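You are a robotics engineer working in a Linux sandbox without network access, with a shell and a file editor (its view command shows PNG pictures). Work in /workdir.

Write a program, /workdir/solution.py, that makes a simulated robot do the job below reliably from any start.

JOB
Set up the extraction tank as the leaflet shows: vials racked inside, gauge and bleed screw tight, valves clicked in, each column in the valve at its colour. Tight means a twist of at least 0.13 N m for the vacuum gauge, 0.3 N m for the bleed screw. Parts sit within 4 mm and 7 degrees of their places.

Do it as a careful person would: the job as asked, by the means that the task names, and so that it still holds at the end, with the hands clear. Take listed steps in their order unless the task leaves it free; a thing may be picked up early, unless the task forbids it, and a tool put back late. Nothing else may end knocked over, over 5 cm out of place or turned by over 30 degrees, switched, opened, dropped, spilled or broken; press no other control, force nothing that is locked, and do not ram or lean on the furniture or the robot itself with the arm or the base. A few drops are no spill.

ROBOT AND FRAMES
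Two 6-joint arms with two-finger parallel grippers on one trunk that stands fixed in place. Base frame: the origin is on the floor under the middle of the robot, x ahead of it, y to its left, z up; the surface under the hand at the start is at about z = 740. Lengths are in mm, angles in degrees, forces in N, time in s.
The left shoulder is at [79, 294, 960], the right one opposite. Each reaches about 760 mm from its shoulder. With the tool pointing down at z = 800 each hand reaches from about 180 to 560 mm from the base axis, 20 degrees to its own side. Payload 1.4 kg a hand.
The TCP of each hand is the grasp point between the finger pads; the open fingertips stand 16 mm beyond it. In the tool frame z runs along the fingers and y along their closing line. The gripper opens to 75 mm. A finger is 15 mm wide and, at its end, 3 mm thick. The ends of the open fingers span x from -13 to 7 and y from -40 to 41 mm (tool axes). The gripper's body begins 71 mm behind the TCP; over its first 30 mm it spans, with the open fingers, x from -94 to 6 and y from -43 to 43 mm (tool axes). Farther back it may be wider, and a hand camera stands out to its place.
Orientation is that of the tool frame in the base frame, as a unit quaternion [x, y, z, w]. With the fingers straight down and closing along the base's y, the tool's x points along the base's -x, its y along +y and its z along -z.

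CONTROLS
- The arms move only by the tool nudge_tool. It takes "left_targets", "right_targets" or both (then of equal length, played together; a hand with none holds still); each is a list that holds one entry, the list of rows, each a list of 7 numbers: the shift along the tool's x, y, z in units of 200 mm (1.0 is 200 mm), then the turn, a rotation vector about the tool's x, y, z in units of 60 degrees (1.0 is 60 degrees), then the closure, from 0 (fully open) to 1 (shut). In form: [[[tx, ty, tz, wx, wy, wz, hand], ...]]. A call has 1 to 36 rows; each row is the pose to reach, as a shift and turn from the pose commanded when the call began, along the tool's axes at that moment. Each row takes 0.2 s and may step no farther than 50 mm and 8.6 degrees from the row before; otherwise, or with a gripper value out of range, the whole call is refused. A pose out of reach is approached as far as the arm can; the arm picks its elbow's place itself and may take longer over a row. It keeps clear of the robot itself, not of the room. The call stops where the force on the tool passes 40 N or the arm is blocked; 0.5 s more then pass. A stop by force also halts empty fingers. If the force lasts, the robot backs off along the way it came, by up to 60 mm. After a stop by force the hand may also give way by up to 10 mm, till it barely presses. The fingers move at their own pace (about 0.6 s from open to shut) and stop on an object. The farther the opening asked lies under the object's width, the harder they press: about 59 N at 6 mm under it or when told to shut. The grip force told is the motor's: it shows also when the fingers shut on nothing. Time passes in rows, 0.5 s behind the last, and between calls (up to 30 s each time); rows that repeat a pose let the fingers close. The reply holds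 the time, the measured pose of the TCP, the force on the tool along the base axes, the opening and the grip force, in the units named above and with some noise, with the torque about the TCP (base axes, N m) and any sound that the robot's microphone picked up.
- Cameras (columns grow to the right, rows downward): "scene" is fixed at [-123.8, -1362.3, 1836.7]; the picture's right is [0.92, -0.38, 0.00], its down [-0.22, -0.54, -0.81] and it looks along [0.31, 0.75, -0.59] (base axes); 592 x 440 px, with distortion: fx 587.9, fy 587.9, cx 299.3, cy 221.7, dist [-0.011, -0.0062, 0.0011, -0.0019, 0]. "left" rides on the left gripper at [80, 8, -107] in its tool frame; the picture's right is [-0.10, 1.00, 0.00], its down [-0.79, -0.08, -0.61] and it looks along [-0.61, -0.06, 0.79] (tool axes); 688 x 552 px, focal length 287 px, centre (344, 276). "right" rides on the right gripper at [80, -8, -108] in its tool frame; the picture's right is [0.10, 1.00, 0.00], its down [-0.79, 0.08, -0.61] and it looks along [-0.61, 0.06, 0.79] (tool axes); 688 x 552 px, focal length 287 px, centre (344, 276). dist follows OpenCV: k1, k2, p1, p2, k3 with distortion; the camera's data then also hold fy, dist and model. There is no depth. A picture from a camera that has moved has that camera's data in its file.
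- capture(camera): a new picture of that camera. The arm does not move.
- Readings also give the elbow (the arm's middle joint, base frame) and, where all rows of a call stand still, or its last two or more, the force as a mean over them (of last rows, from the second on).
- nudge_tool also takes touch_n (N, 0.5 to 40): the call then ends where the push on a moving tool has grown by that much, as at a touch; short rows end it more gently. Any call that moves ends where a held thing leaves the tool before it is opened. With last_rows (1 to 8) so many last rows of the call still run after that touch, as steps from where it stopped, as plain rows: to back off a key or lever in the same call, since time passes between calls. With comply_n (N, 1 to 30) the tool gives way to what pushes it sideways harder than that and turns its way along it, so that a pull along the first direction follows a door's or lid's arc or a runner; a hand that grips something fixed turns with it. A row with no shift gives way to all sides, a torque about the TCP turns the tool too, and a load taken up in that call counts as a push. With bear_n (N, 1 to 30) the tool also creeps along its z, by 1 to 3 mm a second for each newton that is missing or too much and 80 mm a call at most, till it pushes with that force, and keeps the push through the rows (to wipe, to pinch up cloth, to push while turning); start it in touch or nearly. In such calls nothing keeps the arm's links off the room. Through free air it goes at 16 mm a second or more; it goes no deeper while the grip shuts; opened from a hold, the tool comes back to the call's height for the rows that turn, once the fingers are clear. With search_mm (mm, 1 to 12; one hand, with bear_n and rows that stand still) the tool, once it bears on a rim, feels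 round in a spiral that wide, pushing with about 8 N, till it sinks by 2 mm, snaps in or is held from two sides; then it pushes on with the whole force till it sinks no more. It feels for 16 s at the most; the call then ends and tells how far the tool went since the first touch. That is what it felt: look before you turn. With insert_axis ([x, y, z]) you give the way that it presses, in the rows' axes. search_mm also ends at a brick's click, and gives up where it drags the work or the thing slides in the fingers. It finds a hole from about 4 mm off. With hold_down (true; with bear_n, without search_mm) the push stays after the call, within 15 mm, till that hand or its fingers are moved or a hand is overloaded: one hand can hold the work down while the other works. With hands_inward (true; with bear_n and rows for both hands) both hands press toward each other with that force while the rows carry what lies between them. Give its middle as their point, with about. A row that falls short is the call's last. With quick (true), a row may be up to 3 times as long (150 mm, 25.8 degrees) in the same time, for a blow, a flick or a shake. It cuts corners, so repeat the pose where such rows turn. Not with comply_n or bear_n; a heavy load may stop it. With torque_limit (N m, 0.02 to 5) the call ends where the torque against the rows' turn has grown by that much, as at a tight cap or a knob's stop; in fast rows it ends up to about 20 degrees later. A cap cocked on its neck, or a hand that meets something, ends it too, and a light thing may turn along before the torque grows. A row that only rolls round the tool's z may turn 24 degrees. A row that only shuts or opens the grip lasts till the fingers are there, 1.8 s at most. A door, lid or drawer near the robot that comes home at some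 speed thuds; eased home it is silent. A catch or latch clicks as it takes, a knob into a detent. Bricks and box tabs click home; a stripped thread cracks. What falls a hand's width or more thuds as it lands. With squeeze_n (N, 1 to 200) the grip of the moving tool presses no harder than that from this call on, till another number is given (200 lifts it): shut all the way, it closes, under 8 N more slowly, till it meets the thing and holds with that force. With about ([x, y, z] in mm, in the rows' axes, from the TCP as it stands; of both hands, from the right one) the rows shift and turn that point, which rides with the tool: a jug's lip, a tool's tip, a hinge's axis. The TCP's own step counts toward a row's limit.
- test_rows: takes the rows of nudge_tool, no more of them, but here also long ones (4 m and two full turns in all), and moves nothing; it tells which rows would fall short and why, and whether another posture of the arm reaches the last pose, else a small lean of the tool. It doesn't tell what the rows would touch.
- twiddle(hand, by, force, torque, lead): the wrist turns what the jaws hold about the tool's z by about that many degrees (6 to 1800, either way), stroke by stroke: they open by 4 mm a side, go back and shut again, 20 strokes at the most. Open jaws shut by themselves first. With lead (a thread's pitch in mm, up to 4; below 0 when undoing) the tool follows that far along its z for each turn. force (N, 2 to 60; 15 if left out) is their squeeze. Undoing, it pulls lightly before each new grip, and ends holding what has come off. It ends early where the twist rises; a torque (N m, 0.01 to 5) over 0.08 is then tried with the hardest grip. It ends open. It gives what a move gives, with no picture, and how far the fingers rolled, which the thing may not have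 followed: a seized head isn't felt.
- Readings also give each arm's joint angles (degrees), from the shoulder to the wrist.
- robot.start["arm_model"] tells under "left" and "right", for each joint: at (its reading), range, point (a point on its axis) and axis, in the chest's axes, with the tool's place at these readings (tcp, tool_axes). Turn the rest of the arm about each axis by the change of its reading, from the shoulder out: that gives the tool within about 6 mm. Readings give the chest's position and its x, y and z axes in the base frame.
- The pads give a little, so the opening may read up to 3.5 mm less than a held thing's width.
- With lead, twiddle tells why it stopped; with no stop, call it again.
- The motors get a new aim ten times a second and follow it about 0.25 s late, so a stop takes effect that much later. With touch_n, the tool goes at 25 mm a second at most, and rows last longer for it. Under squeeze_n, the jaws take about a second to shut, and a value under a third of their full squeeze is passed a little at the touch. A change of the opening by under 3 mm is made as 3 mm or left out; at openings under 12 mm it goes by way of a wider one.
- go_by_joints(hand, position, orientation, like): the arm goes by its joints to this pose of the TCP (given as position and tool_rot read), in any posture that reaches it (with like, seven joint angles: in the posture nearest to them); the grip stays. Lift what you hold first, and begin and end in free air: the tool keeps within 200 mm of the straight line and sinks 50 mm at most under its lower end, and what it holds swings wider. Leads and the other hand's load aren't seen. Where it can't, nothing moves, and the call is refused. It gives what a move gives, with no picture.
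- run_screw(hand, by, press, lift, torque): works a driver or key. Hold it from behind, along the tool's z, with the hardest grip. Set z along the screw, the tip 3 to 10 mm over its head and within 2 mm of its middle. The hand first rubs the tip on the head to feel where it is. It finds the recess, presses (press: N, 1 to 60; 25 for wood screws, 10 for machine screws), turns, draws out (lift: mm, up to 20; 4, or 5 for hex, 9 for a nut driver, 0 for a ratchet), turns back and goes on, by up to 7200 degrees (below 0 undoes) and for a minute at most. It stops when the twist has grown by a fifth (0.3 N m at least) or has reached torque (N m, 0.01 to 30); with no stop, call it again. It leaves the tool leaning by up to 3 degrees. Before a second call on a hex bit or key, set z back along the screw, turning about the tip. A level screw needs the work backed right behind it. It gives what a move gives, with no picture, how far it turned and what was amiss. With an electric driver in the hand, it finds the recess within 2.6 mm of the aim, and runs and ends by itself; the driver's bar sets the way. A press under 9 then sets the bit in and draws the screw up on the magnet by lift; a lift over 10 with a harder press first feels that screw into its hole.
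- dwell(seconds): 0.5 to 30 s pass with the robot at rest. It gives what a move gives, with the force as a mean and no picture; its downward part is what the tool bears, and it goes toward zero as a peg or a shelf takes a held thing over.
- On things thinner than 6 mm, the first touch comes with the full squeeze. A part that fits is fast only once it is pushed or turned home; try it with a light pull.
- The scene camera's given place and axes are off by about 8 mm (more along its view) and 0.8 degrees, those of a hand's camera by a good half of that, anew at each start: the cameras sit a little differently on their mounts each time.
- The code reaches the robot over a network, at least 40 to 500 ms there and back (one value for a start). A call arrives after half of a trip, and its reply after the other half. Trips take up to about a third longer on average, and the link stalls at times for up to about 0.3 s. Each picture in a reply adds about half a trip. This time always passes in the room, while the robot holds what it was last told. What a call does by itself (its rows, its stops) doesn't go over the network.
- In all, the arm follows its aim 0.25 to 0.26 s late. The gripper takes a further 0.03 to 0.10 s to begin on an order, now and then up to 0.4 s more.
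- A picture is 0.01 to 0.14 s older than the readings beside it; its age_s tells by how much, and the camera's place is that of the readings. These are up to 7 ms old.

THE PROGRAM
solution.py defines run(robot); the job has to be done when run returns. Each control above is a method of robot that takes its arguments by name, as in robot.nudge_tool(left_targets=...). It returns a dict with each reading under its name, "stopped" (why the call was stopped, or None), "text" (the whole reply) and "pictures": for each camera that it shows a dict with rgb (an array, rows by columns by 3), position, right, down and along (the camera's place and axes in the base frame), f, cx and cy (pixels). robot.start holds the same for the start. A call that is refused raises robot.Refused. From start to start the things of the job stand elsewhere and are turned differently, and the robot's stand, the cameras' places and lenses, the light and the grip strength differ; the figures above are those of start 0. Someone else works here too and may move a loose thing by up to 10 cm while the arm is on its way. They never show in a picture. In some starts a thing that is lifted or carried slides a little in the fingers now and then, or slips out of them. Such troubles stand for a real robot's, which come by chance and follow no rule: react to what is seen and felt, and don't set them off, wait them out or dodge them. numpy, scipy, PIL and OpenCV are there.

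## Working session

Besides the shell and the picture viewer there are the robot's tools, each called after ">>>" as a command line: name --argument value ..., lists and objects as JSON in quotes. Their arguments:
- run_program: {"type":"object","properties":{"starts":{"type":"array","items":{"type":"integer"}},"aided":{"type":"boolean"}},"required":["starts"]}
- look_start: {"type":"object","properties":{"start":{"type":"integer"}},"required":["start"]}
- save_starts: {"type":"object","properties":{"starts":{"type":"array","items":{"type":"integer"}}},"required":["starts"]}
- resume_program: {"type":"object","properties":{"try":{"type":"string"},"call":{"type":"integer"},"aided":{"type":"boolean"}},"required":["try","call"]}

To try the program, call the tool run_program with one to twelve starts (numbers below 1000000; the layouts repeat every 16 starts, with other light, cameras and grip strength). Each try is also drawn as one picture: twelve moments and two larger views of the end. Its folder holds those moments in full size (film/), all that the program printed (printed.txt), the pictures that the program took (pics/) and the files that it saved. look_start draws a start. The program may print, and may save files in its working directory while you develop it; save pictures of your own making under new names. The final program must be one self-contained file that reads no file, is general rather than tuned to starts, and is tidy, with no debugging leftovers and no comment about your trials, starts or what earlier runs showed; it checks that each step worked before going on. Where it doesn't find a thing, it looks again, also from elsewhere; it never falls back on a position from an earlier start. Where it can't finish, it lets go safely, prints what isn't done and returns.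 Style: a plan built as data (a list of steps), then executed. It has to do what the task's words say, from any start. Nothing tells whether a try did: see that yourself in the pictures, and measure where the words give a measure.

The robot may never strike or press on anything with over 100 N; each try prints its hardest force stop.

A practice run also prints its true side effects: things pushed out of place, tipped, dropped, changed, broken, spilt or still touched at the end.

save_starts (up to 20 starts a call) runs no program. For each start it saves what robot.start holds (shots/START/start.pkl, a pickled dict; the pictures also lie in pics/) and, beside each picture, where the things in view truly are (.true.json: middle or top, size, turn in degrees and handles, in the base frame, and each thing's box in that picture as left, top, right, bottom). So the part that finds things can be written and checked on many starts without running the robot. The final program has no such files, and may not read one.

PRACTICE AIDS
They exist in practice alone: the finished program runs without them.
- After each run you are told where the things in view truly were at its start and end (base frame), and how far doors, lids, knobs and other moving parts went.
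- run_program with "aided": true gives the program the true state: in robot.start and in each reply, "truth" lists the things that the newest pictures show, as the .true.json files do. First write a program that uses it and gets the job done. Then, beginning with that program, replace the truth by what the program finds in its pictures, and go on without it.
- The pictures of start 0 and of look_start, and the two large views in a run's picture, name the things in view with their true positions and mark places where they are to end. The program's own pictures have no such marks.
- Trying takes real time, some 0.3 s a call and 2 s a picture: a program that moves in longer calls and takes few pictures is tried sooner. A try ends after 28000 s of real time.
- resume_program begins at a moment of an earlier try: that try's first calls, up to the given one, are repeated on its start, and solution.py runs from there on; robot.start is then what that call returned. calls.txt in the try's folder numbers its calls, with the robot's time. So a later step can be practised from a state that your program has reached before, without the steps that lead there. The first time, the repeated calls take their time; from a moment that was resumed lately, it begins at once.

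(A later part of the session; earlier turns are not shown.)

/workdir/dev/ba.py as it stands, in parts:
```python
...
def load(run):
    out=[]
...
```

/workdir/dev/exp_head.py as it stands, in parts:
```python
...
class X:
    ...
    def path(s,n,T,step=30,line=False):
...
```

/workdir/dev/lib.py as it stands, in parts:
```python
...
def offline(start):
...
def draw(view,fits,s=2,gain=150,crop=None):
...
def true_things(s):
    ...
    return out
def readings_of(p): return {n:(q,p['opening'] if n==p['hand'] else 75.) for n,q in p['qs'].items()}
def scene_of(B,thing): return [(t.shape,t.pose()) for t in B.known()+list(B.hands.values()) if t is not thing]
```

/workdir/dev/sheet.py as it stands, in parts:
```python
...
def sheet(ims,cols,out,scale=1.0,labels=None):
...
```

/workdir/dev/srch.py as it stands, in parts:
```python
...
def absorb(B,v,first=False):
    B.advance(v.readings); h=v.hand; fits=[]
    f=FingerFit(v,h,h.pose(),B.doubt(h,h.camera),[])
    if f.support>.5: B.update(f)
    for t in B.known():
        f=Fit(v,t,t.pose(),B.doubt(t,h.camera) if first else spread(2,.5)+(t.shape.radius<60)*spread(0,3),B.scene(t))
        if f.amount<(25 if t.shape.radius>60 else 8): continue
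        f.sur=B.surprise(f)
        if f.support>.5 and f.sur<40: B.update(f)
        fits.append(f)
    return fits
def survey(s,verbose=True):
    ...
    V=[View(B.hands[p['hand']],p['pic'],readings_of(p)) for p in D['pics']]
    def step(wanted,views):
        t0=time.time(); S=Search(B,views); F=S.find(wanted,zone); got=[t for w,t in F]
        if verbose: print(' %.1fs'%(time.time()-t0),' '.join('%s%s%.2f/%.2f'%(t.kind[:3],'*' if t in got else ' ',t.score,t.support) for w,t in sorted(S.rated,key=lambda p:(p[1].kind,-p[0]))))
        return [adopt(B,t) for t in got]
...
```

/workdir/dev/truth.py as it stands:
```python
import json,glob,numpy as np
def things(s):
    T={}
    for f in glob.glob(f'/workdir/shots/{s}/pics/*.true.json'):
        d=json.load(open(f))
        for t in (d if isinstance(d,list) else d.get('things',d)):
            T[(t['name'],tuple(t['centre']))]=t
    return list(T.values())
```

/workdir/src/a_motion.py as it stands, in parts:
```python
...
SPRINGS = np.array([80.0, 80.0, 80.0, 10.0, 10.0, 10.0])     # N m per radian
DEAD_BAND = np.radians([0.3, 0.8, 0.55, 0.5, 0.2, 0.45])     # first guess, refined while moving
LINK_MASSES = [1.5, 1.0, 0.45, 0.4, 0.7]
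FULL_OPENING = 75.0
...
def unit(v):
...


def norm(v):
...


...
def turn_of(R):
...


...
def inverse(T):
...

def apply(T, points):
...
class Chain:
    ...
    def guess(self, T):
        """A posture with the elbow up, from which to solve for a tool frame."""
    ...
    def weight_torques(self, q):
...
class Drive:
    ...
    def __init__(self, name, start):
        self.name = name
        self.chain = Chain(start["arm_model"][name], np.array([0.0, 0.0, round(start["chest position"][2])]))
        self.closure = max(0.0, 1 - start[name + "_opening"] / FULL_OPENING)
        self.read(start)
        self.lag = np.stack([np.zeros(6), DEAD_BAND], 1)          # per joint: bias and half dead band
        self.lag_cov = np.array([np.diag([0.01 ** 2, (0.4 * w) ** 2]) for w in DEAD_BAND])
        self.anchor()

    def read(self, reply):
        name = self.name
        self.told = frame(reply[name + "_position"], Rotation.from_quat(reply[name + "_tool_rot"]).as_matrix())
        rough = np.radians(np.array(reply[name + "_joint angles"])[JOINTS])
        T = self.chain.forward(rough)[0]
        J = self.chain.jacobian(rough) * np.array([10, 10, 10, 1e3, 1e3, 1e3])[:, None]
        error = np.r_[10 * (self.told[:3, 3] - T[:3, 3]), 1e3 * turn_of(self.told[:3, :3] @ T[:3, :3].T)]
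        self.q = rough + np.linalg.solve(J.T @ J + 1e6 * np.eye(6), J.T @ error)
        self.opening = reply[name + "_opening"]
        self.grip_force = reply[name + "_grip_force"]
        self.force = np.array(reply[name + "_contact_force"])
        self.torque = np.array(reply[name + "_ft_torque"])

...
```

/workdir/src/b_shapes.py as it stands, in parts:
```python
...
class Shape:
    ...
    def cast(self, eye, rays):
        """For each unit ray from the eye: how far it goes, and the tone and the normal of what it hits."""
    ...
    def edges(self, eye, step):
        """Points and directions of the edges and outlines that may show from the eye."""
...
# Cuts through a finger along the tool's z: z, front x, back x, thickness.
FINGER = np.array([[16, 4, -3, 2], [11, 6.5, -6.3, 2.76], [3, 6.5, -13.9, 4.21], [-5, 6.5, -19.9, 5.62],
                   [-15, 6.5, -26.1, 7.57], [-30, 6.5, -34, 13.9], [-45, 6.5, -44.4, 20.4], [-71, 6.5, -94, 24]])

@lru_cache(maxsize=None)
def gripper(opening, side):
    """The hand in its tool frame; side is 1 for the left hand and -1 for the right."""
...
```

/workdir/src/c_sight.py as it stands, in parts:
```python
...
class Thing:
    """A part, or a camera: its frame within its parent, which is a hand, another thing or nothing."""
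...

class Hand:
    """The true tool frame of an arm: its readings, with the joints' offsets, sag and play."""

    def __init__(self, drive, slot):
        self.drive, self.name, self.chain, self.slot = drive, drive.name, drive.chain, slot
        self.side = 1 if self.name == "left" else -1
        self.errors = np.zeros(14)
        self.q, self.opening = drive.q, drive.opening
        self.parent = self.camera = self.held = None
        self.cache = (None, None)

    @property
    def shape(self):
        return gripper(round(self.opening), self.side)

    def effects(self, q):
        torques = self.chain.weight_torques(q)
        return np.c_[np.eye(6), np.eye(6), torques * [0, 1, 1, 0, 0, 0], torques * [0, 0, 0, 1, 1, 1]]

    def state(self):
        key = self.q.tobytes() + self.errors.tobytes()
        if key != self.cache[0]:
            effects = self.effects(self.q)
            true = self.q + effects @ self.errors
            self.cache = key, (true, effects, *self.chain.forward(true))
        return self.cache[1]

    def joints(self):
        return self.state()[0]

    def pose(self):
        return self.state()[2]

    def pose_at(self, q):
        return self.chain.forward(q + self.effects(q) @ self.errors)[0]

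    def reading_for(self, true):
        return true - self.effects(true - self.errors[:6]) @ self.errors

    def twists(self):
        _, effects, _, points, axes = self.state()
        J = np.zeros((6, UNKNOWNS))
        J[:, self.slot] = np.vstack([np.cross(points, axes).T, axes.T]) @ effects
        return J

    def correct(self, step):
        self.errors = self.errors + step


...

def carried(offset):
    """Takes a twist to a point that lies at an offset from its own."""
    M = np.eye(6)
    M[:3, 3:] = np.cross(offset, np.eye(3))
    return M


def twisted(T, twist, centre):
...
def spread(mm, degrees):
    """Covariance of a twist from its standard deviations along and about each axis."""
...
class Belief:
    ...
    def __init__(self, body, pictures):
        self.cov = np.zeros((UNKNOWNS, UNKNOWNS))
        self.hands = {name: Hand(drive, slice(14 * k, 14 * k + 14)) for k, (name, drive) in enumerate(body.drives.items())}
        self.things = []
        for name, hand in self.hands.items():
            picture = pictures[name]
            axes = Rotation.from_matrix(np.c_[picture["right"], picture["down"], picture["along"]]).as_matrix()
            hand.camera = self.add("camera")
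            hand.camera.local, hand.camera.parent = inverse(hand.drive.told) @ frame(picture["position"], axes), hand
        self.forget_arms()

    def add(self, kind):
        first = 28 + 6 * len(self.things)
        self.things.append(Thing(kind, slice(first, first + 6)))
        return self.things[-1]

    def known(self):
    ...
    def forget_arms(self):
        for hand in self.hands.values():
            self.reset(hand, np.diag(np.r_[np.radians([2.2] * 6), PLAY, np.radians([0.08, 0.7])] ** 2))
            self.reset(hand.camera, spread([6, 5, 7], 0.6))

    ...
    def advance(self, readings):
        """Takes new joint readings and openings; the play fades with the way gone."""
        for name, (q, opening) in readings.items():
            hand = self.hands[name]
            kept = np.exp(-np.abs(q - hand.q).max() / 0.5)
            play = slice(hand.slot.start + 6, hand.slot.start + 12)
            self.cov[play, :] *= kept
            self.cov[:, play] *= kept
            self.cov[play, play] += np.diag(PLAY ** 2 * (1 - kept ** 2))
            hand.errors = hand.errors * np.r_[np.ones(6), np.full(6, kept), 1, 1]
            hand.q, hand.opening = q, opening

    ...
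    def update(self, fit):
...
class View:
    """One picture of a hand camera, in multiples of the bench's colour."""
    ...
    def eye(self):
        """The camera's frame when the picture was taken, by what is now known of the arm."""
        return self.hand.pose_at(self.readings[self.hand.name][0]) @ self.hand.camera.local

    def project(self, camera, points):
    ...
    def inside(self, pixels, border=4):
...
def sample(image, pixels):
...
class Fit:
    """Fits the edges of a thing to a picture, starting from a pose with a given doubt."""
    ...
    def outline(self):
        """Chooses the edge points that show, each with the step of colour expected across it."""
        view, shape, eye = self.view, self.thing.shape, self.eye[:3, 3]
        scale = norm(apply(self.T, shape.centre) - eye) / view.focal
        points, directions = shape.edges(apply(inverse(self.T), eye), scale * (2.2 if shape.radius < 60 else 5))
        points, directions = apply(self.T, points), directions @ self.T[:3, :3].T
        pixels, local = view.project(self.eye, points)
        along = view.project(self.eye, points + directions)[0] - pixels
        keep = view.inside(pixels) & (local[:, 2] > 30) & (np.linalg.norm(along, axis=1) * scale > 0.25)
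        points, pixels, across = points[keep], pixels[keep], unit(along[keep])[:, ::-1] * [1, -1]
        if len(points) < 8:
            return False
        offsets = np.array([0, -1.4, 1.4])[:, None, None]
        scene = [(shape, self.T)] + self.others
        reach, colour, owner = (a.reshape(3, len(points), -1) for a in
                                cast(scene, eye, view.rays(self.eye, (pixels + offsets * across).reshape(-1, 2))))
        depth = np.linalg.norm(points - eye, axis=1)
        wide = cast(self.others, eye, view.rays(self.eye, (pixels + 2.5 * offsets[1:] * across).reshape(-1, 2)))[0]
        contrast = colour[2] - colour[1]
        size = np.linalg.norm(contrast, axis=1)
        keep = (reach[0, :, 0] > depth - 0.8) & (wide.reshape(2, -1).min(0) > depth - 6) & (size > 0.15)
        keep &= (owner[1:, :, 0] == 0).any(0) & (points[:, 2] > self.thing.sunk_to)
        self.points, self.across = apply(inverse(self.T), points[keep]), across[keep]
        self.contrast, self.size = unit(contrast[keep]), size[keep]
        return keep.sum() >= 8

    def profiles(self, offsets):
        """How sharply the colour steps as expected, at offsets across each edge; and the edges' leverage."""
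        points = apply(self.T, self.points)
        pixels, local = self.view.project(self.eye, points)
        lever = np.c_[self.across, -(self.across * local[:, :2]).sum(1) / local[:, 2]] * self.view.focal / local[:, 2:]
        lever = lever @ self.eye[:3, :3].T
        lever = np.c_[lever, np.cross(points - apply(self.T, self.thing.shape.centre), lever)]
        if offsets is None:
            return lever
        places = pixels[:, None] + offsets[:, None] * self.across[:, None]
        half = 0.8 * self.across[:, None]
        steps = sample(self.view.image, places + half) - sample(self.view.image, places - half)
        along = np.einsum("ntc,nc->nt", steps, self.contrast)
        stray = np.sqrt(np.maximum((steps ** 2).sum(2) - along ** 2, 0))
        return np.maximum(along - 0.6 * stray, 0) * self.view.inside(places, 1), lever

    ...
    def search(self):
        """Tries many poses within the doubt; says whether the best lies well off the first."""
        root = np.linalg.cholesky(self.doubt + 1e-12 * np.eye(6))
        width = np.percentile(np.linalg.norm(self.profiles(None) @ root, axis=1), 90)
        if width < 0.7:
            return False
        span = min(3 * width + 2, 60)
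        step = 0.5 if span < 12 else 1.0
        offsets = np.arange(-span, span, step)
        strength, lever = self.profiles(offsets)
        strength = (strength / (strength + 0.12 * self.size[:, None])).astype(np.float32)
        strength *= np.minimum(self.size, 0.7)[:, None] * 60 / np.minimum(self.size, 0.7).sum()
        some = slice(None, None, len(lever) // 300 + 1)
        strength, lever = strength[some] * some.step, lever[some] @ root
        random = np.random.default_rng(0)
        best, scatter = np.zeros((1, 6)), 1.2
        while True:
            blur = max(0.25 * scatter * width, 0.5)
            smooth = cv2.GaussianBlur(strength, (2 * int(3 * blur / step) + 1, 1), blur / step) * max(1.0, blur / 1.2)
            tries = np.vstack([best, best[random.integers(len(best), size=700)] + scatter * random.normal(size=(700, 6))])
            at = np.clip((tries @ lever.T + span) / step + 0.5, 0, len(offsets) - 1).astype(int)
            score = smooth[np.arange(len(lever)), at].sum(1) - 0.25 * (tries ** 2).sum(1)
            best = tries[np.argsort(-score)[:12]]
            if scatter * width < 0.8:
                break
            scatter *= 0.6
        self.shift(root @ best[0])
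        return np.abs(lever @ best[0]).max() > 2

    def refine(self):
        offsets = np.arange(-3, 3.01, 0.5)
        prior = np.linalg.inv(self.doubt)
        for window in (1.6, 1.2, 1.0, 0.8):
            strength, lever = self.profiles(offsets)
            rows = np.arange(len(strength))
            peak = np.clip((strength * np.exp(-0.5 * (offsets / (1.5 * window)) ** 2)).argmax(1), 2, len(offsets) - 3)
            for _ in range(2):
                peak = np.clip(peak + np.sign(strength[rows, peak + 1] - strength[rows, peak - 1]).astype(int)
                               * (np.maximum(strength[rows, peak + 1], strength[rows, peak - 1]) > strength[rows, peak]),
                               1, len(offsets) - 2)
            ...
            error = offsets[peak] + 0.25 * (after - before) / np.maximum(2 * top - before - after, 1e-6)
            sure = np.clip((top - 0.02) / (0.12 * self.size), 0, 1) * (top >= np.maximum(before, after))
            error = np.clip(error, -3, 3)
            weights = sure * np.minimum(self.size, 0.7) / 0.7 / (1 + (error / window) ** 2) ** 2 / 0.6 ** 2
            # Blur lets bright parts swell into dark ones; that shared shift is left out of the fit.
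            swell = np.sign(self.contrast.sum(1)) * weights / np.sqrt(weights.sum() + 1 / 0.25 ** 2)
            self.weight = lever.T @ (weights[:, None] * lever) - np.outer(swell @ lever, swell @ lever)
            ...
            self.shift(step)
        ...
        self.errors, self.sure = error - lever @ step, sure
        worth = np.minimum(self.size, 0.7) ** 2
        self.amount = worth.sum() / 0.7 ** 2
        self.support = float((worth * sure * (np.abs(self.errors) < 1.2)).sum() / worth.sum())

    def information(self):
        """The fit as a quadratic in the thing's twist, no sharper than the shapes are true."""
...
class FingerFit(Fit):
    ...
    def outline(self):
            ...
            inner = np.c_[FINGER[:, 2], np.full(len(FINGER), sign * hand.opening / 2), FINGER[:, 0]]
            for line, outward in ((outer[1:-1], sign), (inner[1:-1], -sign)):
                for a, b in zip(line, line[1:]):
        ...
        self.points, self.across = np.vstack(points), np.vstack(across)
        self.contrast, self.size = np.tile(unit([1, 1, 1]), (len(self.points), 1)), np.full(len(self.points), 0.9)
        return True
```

View /workdir/v/a.png

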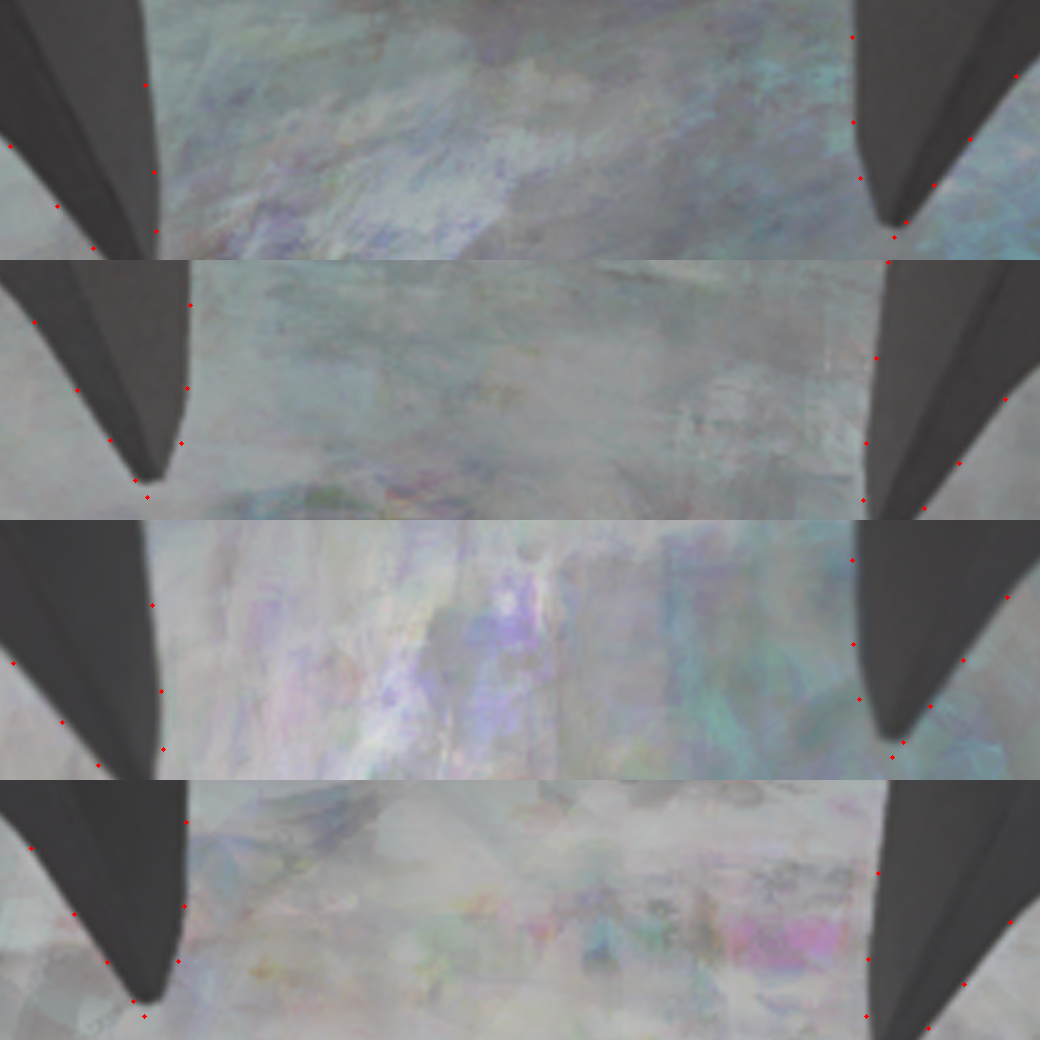

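```bash
cd /workdir; export OPENBLAS_NUM_THREADS=1; python3 - <<'E'
s=open('src/b_shapes.py').read()
a=s.index('FINGER = '); b=s.index('@lru_cache')
s=s[:a]+'''FINGER = np.array([[16, 4, -3, 2], [13, 6.5, -6.3, 2.5], [6, 6.5, -12.5, 3.7], [-2, 6.5, -19.1, 5.2],
                   [-12, 6.5, -25.3, 6.8], [-27, 6.5, -34.8, 12.9], [-42, 6.5, -45, 19.3], [-71, 6.5, -94, 24]])


'''+s[b:]
open('src/b_shapes.py','w').write(s)

s=open('src/a_motion.py').read()
s=s.replace('''DEAD_BAND = np.radians([0.3, 0.8, 0.55, 0.5, 0.2, 0.45])     # first guess, refined while moving
''','''DEAD_BAND = np.radians([0.43, 0.86, 0.6, 0.6, 0.4, 0.52])    # first guess, refined while moving
BACKLASH = np.radians([0.15, 0.06, 0.0, 0.05, 0.08, 0.06])
''')
s=s.replace('''        self.read(start)
''','''        self.q = None
        self.read(start)
''')
s=s.replace('''        self.q = rough + np.linalg.solve(J.T @ J + 1e6 * np.eye(6), J.T @ error)
''','''        motors = rough + np.linalg.solve(J.T @ J + 1e6 * np.eye(6), J.T @ error)
        self.q = motors if self.q is None else np.clip(self.q - 2 * BACKLASH * self.swung, motors - BACKLASH, motors + BACKLASH)
        self.swung = np.zeros(6)
''')
open('src/a_motion.py','w').write(s)

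s=open('src/c_sight.py').read()
a=s.index('class Hand:'); b=s.index('def carried(')
s=s[:a]+'''class Hand:
    """The true tool frame of an arm. Its errors: 6 joint offsets, 6 of play, 2 of sag and 5 of the shoulder's place."""

    def __init__(self, drive, slot):
        self.drive, self.name, self.chain, self.slot = drive, drive.name, drive.chain, slot
        self.side = 1 if self.name == "left" else -1
        self.errors = np.r_[np.zeros(12), SAG, np.zeros(5)]
        self.q, self.opening = drive.q, drive.opening
        self.parent = self.camera = self.held = None
        self.cache = (None, None)

    @property
    def shape(self):
        return gripper(round(self.opening), self.side)

    def effects(self, q):
        torques = self.chain.weight_torques(q)
        return np.c_[np.eye(6), np.eye(6), torques * [0, 1, 1, 0, 0, 0], torques * [0, 0, 0, 1, 1, 1]]

    def base(self):
        return twisted(np.eye(4), np.r_[self.errors[14:], 0], self.chain.points[0])

    def forward(self, q):
        """The true tool frame and joint axes for a reading."""
        T, points, axes = self.chain.forward(q + self.effects(q) @ self.errors[:14])
        base = self.base()
        return base @ T, apply(base, points), axes @ base[:3, :3].T

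    def solve(self, T, q=None, margin=0.04):
        """The reading at which the tool truly has a frame; None if it is out of reach."""
        offsets = self.errors[:6]
        true = self.chain.solve(inverse(self.base()) @ T, self.chain.guess(T) if q is None else q + offsets,
                                margin + np.abs(offsets))
        return None if true is None else true - self.effects(true - offsets) @ self.errors[:14]

    def state(self):
        key = self.q.tobytes() + self.errors.tobytes()
        if key != self.cache[0]:
            self.cache = key, self.forward(self.q)
        return self.cache[1]

    def pose(self):
        return self.state()[0]

    def twists(self):
        _, points, axes = self.state()
        J = np.zeros((6, UNKNOWNS))
        J[:, self.slot] = np.c_[np.vstack([np.cross(points, axes).T, axes.T]) @ self.effects(self.q),
                                carried(-points[0])[:, :5]]
        return J

    def correct(self, step):
        self.errors = self.errors + step


ARM_ERRORS = 19
UNKNOWNS = 2 * ARM_ERRORS + 6 * 26
COARSE = 4                                        # pixels to one of a rendering
PLAY = np.radians([0.07, 0.06, 0.08, 0.12, 0.1, 0.1])
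SAG = np.radians([0.03, 0.45])                    # per N m, of the big and of the small joints


'''+s[b:]
s=s.replace("slice(14 * k, 14 * k + 14)) for k, (name, drive) in enumerate(body.drives.items())}","slice(ARM_ERRORS * k, ARM_ERRORS * (k + 1)))\n                      for k, (name, drive) in enumerate(body.drives.items())}")
s=s.replace("first = 28 + 6","first = 2 * ARM_ERRORS + 6")
s=s.replace("np.diag(np.r_[np.radians([2.2] * 6), PLAY, np.radians([0.08, 0.7])] ** 2))","np.diag(np.r_[np.radians([0.8, 0.8, 0.8, 2.8, 1.6, 2.2]), PLAY, 0.6 * SAG,\n                                           13, 4, 4, np.radians([0.4, 0.8])] ** 2))")
s=s.replace("hand.errors = hand.errors * np.r_[np.ones(6), np.full(6, kept), 1, 1]","hand.errors = hand.errors * np.r_[np.ones(6), np.full(6, kept), np.ones(7)]")
s=s.replace("self.hand.pose_at(self.readings[self.hand.name][0]) @","self.hand.forward(self.readings[self.hand.name][0])[0] @")
s=s.replace("(inner[1:-1], -sign)","(inner[1:-2], -sign)")
open('src/c_sight.py','w').write(s)

s=open('dev/lib.py').read()
s=s.replace("{n:(q,p['opening'] if n==p['hand'] else 75.) for n,q in p['qs'].items()}","{n:(q-BACKLASH*p['way']*(n==p['hand']),p['opening'] if n==p['hand'] else 75.) for n,q in p['qs'].items()}")
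open('dev/lib.py','w').write(s)
s=open('dev/srch.py').read()
s=s.replace("    if f.support>.5: B.update(f)\n","    if f.support>.7 and v.n<4: B.update(f)\n")
s=s.replace("    def step(","    for j,v in enumerate(V): v.n=j\n    def step(")
open('dev/srch.py','w').write(s)
E
python3 dev/srch.py 0 1 2
```

```text
== 0
 0.4s lid*0.40/0.83 lid 0.15/0.33 lid 0.14/0.27
 4.1s rac*0.44/0.60 rac 0.23/0.30 rac 0.19/0.30 str*0.21/0.59 str 0.20/0.60 str 0.09/0.19 tan*0.36/0.89 tan 0.14/0.38 tan 0.14/0.08 tra*0.13/0.68 tra 0.15/0.56 tra 0.12/0.50
 6.5s blu*0.44/0.84 blu 0.29/0.41 blu 0.31/0.18 gau*0.52/0.88 gau 0.25/0.21 gau 0.19/0.09 gre*0.35/0.71 gre 0.35/0.70 gre 0.27/0.58 pur 0.43/0.38 red*0.28/0.88 red 0.08/0.47 red 0.15/0.33 scr*0.29/0.79 scr 0.32/0.12 scr 0.21/0.12 val*0.49/0.92 val*0.51/0.89 val*0.54/0.81 val*0.52/0.78 val*0.49/0.80 val 0.34/0.31 val 0.27/0.36 val 0.26/0.35 val 0.26/0.13 via*0.49/0.70 via*0.49/0.69 via*0.45/0.69 via*0.42/0.72 via*0.45/0.62 via 0.13/0.35 via 0.08/0.34 via 0.08/0.28 via 0.13/0.14 yel*0.29/0.68 yel 0.29/0.19 yel 0.22/0.17
 off [7.3 2.1 0.5] lid:0.5 tan:1.0 rac:1.4 str(390,138,746) tra(409,68,749) val:1.4 val(329,21,745) gau:2.3 val(509,70,760) val(461,70,759) val(365,69,760) blu:2.2 via:3.3 via:2.7 red:1.4 via:2.7 via:3.0 scr:3.6 via:3.5 gre:2.1 yel:3.1
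== 1
 0.4s lid*0.38/0.88 lid 0.16/0.18 lid 0.13/0.15
 3.9s rac 0.31/0.32 rac 0.22/0.19 rac 0.15/0.11 str*0.17/0.74 str*0.24/0.63 str 0.11/0.55 tan*0.38/0.88 tan 0.16/0.05 tan 0.17/0.02 tra 0.09/0.52 tra 0.09/0.42
 6.3s blu*0.40/0.75 blu 0.25/0.32 blu 0.25/0.15 gau*0.42/0.91 gau 0.17/0.19 gau 0.17/0.18 gre*0.30/0.74 gre 0.30/0.73 gre 0.24/0.73 pur*0.28/0.67 red*0.36/0.84 red 0.22/0.41 red 0.17/0.31 scr*0.29/0.81 scr 0.20/0.22 scr 0.21/0.20 val*0.61/0.91 val*0.52/0.92 val*0.50/0.93 val*0.47/0.91 val*0.43/0.51 val 0.29/0.38 val 0.36/0.31 val 0.30/0.32 val 0.22/0.22 via*0.49/0.89 via 0.49/0.87 via*0.57/0.68 via 0.48/0.76 via*0.49/0.74 via*0.51/0.73 via*0.37/0.85 via 0.20/0.42 via 0.20/0.33 yel*0.24/0.70 yel 0.25/0.34 yel 0.26/0.21
 off [5.5 6.9 0.3] lid:0.5 tan:1.3 str(498,-10,746) str(462,42,746) val(595,-15,760) val(526,-60,745) val(485,-46,745) val(368,-77,745) via:2.2 gau:2.1 via:3.1 via:2.8 via:3.0 via:2.6 red:2.4 blu:8.6 scr:2.2 gre:3.0 pur:3.0 val:9.3 yel:2.7
== 2
 0.4s lid*0.39/0.84 lid 0.15/0.42 lid 0.18/0.13
 3.8s rac*0.45/0.63 rac 0.25/0.26 rac 0.17/0.11 str*0.13/0.73 str 0.12/0.39 tan*0.28/0.91 tan 0.19/0.20 tan 0.20/0.19 tra*0.14/0.72
 6.5s blu*0.39/0.86 blu 0.31/0.34 blu 0.35/0.27 gau*0.51/0.94 gau 0.26/0.22 gau 0.29/0.18 gre*0.44/0.87 gre 0.40/0.50 gre 0.14/0.49 pur*0.44/0.82 pur 0.12/0.50 pur 0.27/0.33 red*0.34/0.88 red 0.09/0.42 scr 0.34/0.17 scr 0.23/0.24 scr 0.18/0.09 val*0.40/0.89 val*0.19/0.47 val 0.24/0.41 val 0.29/0.34 val 0.18/0.44 val 0.32/0.22 val 0.25/0.27 val 0.26/0.25 val 0.17/0.18 via*0.46/0.90 via*0.46/0.86 via*0.47/0.80 via*0.51/0.74 via*0.44/0.80 via 0.52/0.71 via 0.16/0.02 via 0.09/0.04 via 0.09/0.04 yel*0.19/0.64 yel 0.27/0.19 yel 0.27/0.16
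 off [10.4 -1.8  0.6] lid:0.5 tan:0.4 rac:1.6 str(316,243,748) tra(325,-208,751) gau:3.1 via:4.1 via:3.0 gre:3.2 val(475,164,746) via:3.5 pur:3.1 via:2.0 blu:4.1 via:3.4 red:2.6 yel:4.1 val(521,-632,747)
```

```bash
cd /workdir; export OPENBLAS_NUM_THREADS=1; cat > dev/t.py <<'E'
from srch import *
B,V,F=survey(0,False)
TT=truth_things(0); C=np.array([t['centre'] for t in TT]); W=[T for k,T in true_things(0) if k=='lid'][0]@inverse(B.known()[0].pose())
for t in B.known():
    c=apply(W@t.pose(),t.shape.centre); d=C-c; print(t.kind,d[np.linalg.norm(d,axis=1).argmin()].round(1),end='; ')
print(); print(W)
for v,fs in zip(V,F): print(v.hand.name[0],' '.join('%s:%d/%.2f/%.0f'%(f.thing.kind[:2],f.amount,f.support,f.sur) for f in fs if f.thing.shape.radius>60))
sheet([draw(V[j],F[j])[400:] for j in (2,9)],1,'v/a.png')
E
python3 dev/t.py
```

```text
lid [ 0.   0.  -0.5]; tank [-0.6 -0.8  0.2]; rack [0.1 0.3 1.4]; strip [ 1.7  0.2 34.5]; tray [-17.5  70.7  31.3]; valve [0.1 0.6 1.3]; valve [-51.  -25.9   1.1]; gauge [-2.2 -0.   0.2]; valve [99.1 22.1 14.1]; valve [-69.4  68.3  21.2]; valve [26.4 69.  20.8]; blue [ 1.5 -0.8  1.3]; vial [-1.7  0.8  2.7]; vial [-1.5 -0.1  2.2]; red [ 1.1 -0.6  0.5]; vial [-1.8  0.1  2.1]; vial [-2.2 -0.5  2. ]; screw [ 1.5 -3.  -1.4]; vial [-1.7  1.5  2.7]; green [ 1.1 -1.5 -0.9]; yellow [ 2.6 -0.9  1.6]; 
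[[ 1.   -0.01 -0.    9.14]
 [ 0.01  1.    0.   -6.01]
 [ 0.   -0.    1.   -2.  ]
 [ 0.    0.    0.    1.  ]]
r li:309/0.84/0 ta:327/0.88/0 ra:122/0.58/82 st:50/0.85/3 tr:28/0.61/2
l li:267/0.86/0 ta:193/0.89/4 ra:103/0.58/16 st:53/0.47/14 tr:34/0.72/38
l li:272/0.92/2 ta:164/0.90/4 ra:62/0.66/11 st:70/0.34/12 tr:34/0.74/55
r li:295/0.87/1 ta:243/0.87/3 ra:94/0.57/18
l li:200/0.83/5 ta:333/0.91/1 st:34/0.74/4
r li:241/0.87/1 ta:343/0.90/3
l li:146/0.84/1 ta:229/0.85/2 ra:97/0.78/5 st:64/0.65/7 tr:42/0.75/69
r li:215/0.85/3 ta:319/0.84/4 ra:105/0.79/5
l li:110/0.82/0 ta:182/0.88/10 st:76/0.74/4 tr:25/0.59/96
r li:286/0.94/5 ta:335/0.90/6 ra:172/0.68/7
```

View /workdir/v/a.png

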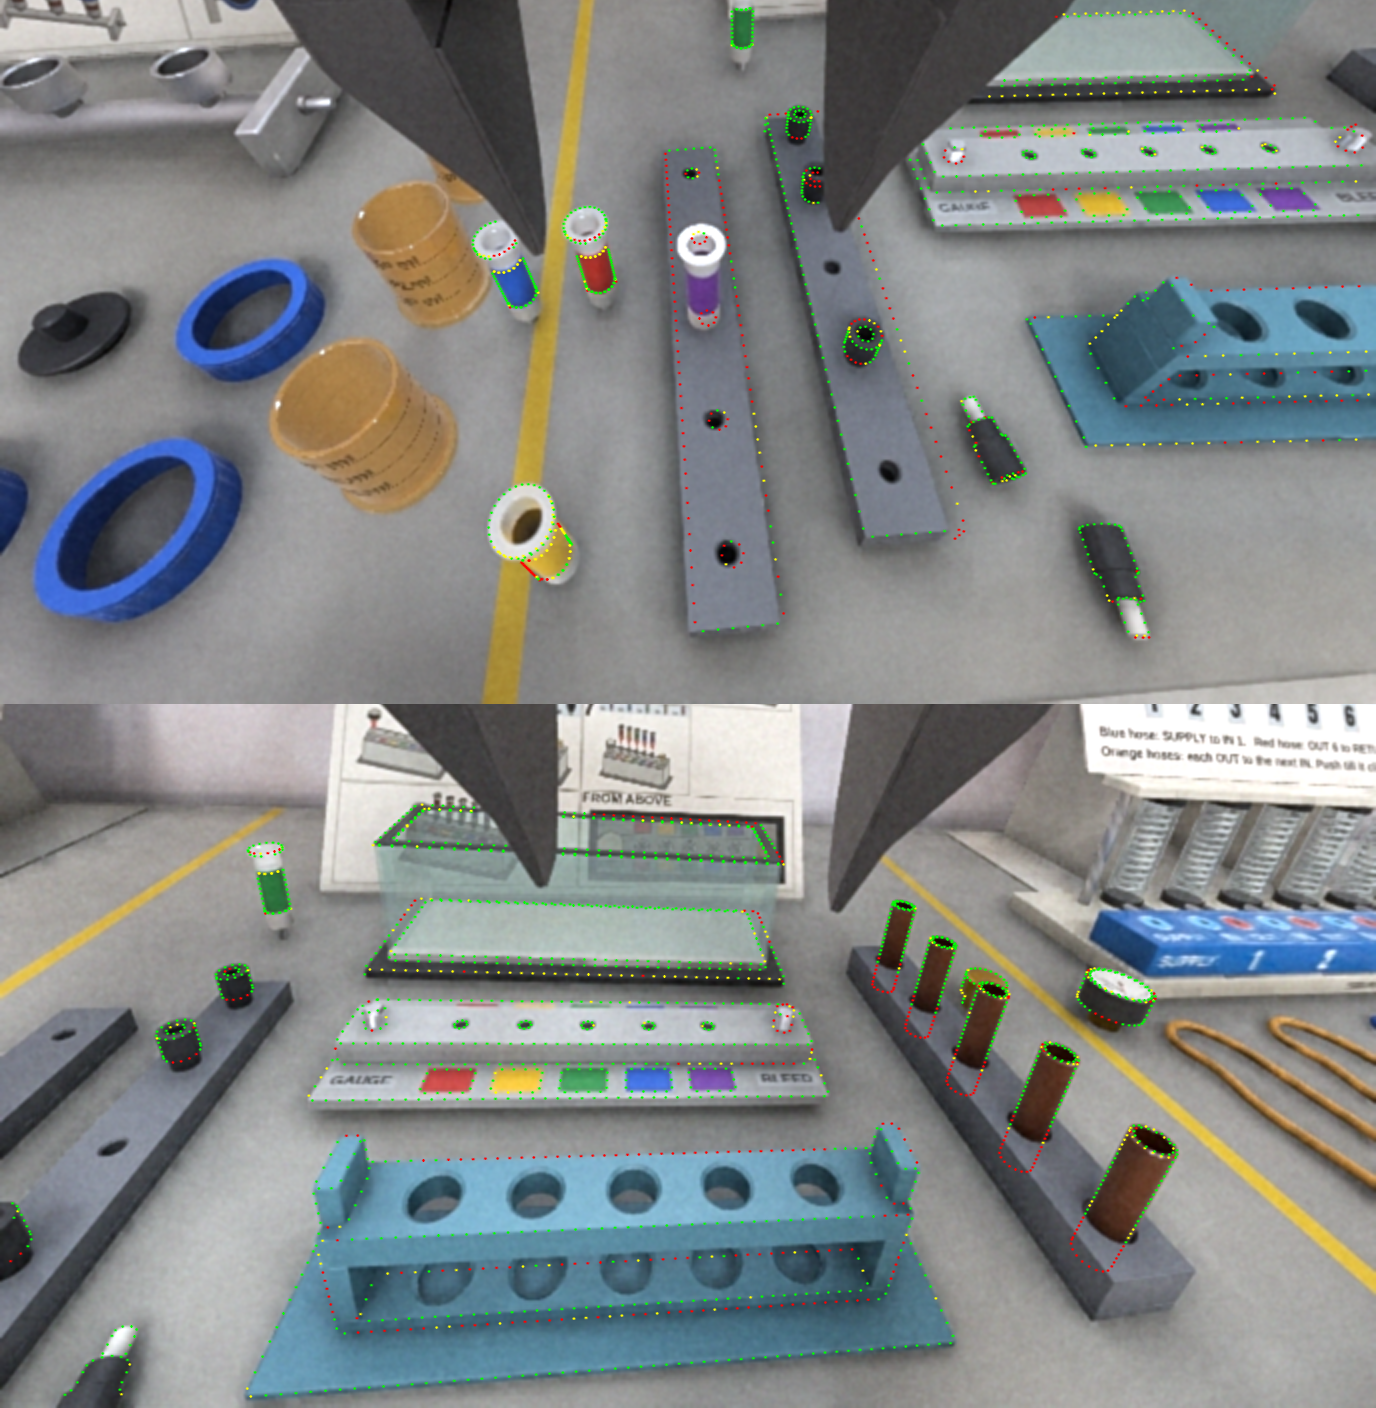

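```bash
cd /workdir; export OPENBLAS_NUM_THREADS=1; cat > dev/gt7.py <<'E'
from lib import *
def gt7(s):
    D=pickle.load(open(f'/workdir/runs/007_start{s}/pics.pkl','rb')); body,B=offline(D['start']); V=[]
    R={r['n']:r for r in pickle.load(open('/workdir/dev/cams7.pkl','rb')) if r['s']==s}; M=pickle.load(open('/workdir/dev/mounts7.pkl','rb'))
    for p in D['pics']:
        r=R[p['hand']]; k=[i for i,q in enumerate(r['q']) if np.array_equal(q,p['q'])]
        if k: v=View(B.hands[p['hand']],p['pic'],readings_of(p)); v.E=r['E'][k[0]]; v.tcp=v.E@inverse(M[s,p['hand']]); V.append(v)
    return B,V
def wire(v,shape,T,pad=10,size=560,step=1.5,at=None,r=None):
    P=shape.edges(apply(inverse(T),v.E[:3,3]),step)[0]; W=apply(T,P); d=np.linalg.norm(W-v.E[:3,3],axis=1)
    vis=cast([(shape,T)],v.E[:3,3],unit(W-v.E[:3,3]))[0]>d-.8; px=v.project(v.E,W[vis])[0]
    if at is None: c=(px.min(0)+px.max(0))/2; r=np.ptp(px,axis=0).max()/2+pad
    else: c,l=v.project(v.E,apply(T,at)); r=r*287/l[2]
    s=size/2/r; A=np.array([[-s,0,size/2+s*c[0]],[0,-s,size/2+s*c[1]]])
    I=cv2.warpAffine(np.clip(v.image*160,0,255).astype(np.uint8)[...,::-1],A,(size,size),flags=cv2.INTER_CUBIC)
    for p in px@A[:,:2].T+A[:,2]: cv2.circle(I,tuple((p*16).astype(int)),12,(0,0,255),-1,cv2.LINE_AA,4)
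    return I
def nearest(V,p,n):
    o=[]
    for v in V:
        px,l=v.project(v.E,p); d=norm(p-v.E[:3,3])
        if l[2]>0 and v.inside(px,30) and cast([(v.hand.shape,v.tcp)],v.E[:3,3],unit(p-v.E[:3,3]+np.array([[0,0,0],[15,0,0],[-15,0,0],[0,15,0],[0,-15,0]])))[0].min()>d: o.append((d,v))
    o.sort(key=lambda t:t[0]); out=[]
    for d,v in o:
        if all(norm(v.E[:3,3]-u.E[:3,3])>40 for u in out): out.append(v)
    return out[:n]
E
cat > dev/t.py <<'E'
from gt7 import *
B,V=gt7(0); T=[T for k,T in true_things(0) if k=='rack'][0]; ims=[]
for at in ([-90,0,35],[90,0,35]):
    ims+=[wire(v,SHAPES['rack'],T,at=at,r=55) for v in nearest(V,apply(T,at),3)]
sheet(ims,3,'v/a.png')
E
python3 dev/t.py
```

```text
(no output)
```

View /workdir/v/a.png

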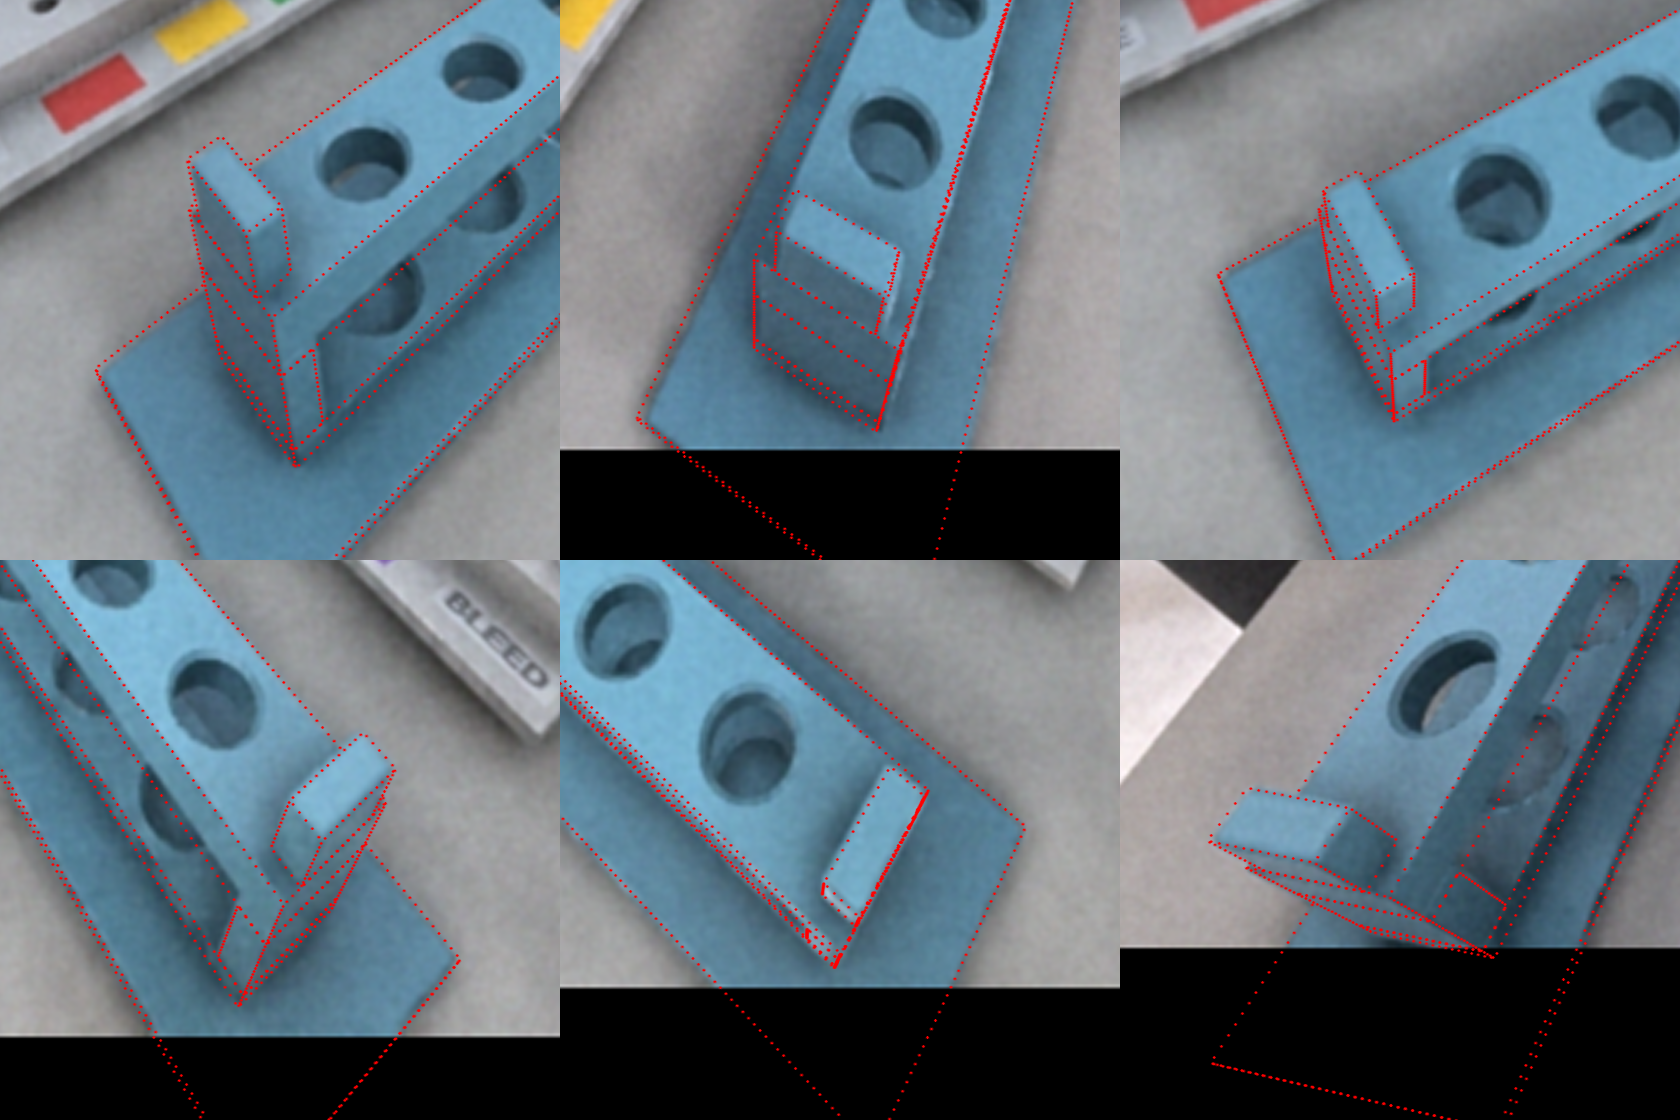

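```bash
cd /workdir; export OPENBLAS_NUM_THREADS=1; cat > dev/evalfit.py <<'E'
from gt7 import *
import lib
DATA=[(s,*gt7(s)) for s in (0,6,8)]
def ev(kinds=('lid','rack','tank','vial','gauge','screw'),extra=None):
    rng=np.random.default_rng(0); out={}
    for s,B,V in DATA:
        TH=pickle.load(open(f'dev/true{s}.pkl','rb')) if os.path.exists(f'dev/true{s}.pkl') else [(k,T,765*(k=='vial')) for k,T in true_things(s)]
        for v in V[::3]:
            B.advance(v.readings); h=v.hand; h.camera.local=inverse(h.pose())@v.E
            for k,T,sunk in TH:
                if k not in kinds: continue
                t=Thing(k,None); t.sunk_to=sunk; c=apply(T,t.shape.centre); oth=[(h.shape,v.tcp)]+[(SHAPES[a],b) for a,b,_ in TH if b is not T]
                if norm(c-v.E[:3,3])>420: continue
                D=spread([3,3,1],[.3,.3,1]); f=Fit(v,t,twisted(T,np.sqrt(np.diag(D))*rng.normal(size=6),c),D,oth)
                if f.amount<8: continue
                e=np.r_[apply(f.T,t.shape.centre)-c,turn_of(f.T[:3,:3]@T[:3,:3].T)]; W=f.information()[0]
                g=Fit(v,t,twisted(T,np.r_[unit(np.r_[rng.normal(size=2),0])*25,0,0,.3],c),D,oth)
                out.setdefault(k if k not in COLOURS else 'column',[]).append((f.support,e@W@e,norm(e[:3]),g.support if g.amount>8 else np.nan,f.amount))
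    for k,a in out.items():
        a=np.array(a); print('%-6s n%3d amount %3d support'%(k,len(a),np.median(a[:,4])),np.percentile(a[:,0],[5,25,50]),'chi2',np.percentile(a[:,1],[50,90]).round(),'mm',np.percentile(a[:,2],[50,90]),'wrong',np.nanpercentile(a[:,3],[50,95]))
if __name__=='__main__': ev(list(SHAPES))
E
python3 dev/evalfit.py
python3 - <<'E'
s=open('/workdir/src/c_sight.py').read()
s=s.replace('''        contrast = colour[2] - colour[1]
        size = np.linalg.norm(contrast, axis=1)
        keep = (reach[0, :, 0] > depth - 0.8) & (wide.reshape(2, -1).min(0) > depth - 6) & (size > 0.15)
''','''        self.expect(colour[1], colour[2])
        keep = (reach[0, :, 0] > depth - 0.8) & (wide.reshape(2, -1).min(0) > depth - 6) & (self.size > 1.5)
''')
s=s.replace('''        self.contrast, self.size = unit(contrast[keep]), size[keep]
        return keep.sum() >= 8
''','''        self.expect(colour[1, keep], colour[2, keep])
        return keep.sum() >= 8

    def expect(self, before, after):
        """Sets the steps of colour in a measure that makes little of light and shade on either side."""
        sides = np.stack([before, after], 2)
        self.whiten = np.linalg.inv(np.linalg.cholesky(0.065 ** 2 * np.eye(3) + 0.1 ** 2 * sides @ sides.transpose(0, 2, 1)))
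        step = np.einsum("nij,nj->ni", self.whiten, after - before)
        self.contrast, self.size = unit(step), np.linalg.norm(step, axis=1)
        self.worth, self.brighter = np.minimum(self.size / 4, 1), np.sign((after - before).sum(1))
''')
s=s.replace("steps = sample(self.view.image, places + half) - sample(self.view.image, places - half)","steps = (sample(self.view.image, places + half) - sample(self.view.image, places - half)) @ self.whiten.transpose(0, 2, 1)")
s=s.replace("along - 0.6 * stray","along - 0.4 * stray")
s=s.replace("strength *= np.minimum(self.size, 0.7)[:, None] * 60 / np.minimum(self.size, 0.7).sum()","strength *= self.worth[:, None] * 60 / self.worth.sum()")
s=s.replace("np.clip((top - 0.02) / (0.12 * self.size), 0, 1)","np.clip((top - 0.12) / (0.14 * self.size), 0, 1)")
s=s.replace("weights = sure * np.minimum(self.size, 0.7) / 0.7 /","weights = sure * self.worth /")
s=s.replace("swell = np.sign(self.contrast.sum(1)) *","swell = self.brighter *")
s=s.replace('''        worth = np.minimum(self.size, 0.7) ** 2
        self.amount = worth.sum() / 0.7 ** 2
''','''        worth = self.worth ** 2
        self.amount = worth.sum()
''')
s=s.replace("        self.contrast, self.size = np.tile(unit([1, 1, 1]), (len(self.points), 1)), np.full(len(self.points), 0.9)\n","        self.expect(np.full((len(self.points), 3), 0.4), np.ones((len(self.points), 3)))\n")
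open('/workdir/src/c_sight.py','w').write(s)
E
python3 dev/evalfit.py
```

```text
rack   n 60 amount 161 support [0.33 0.44 0.57] chi2 [ 24. 190.] mm [1.18 3.41] wrong [0.12 0.21]
lid    n 59 amount 339 support [0.8  0.83 0.87] chi2 [12. 23.] mm [0.55 1.02] wrong [0.14 0.2 ]
vial   n140 amount  51 support [0.47 0.82 0.9 ] chi2 [ 2. 17.] mm [1.45 3.25] wrong [0.12 0.71]
tank   n 44 amount 389 support [0.81 0.84 0.88] chi2 [24. 38.] mm [0.91 1.66] wrong [0.14 0.25]
screw  n 13 amount  38 support [0.7  0.81 0.84] chi2 [ 4. 23.] mm [1.35 3.34] wrong [0.06 0.2 ]
gauge  n  2 amount 108 support [0.81 0.83 0.86] chi2 [2. 2.] mm [1.1  1.69] wrong [0.14 0.22]
rack   n 60 amount 230 support [0.64 0.71 0.77] chi2 [25. 77.] mm [0.95 2.26] wrong [0.08 0.14]
lid    n 59 amount 242 support [0.87 0.89 0.9 ] chi2 [ 9. 19.] mm [0.56 0.96] wrong [0.1  0.16]
vial   n140 amount  57 support [0.51 0.82 0.89] chi2 [2. 9.] mm [1.4 3. ] wrong [0.11 0.62]
tank   n 44 amount 386 support [0.79 0.83 0.87] chi2 [24. 37.] mm [0.83 1.57] wrong [0.13 0.25]
screw  n 13 amount  38 support [0.83 0.88 0.97] chi2 [ 3. 10.] mm [0.92 2.49] wrong [0.05 0.31]
gauge  n  2 amount 111 support [0.8  0.81 0.83] chi2 [3. 4.] mm [1.45 2.19] wrong [0.13 0.18]
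```

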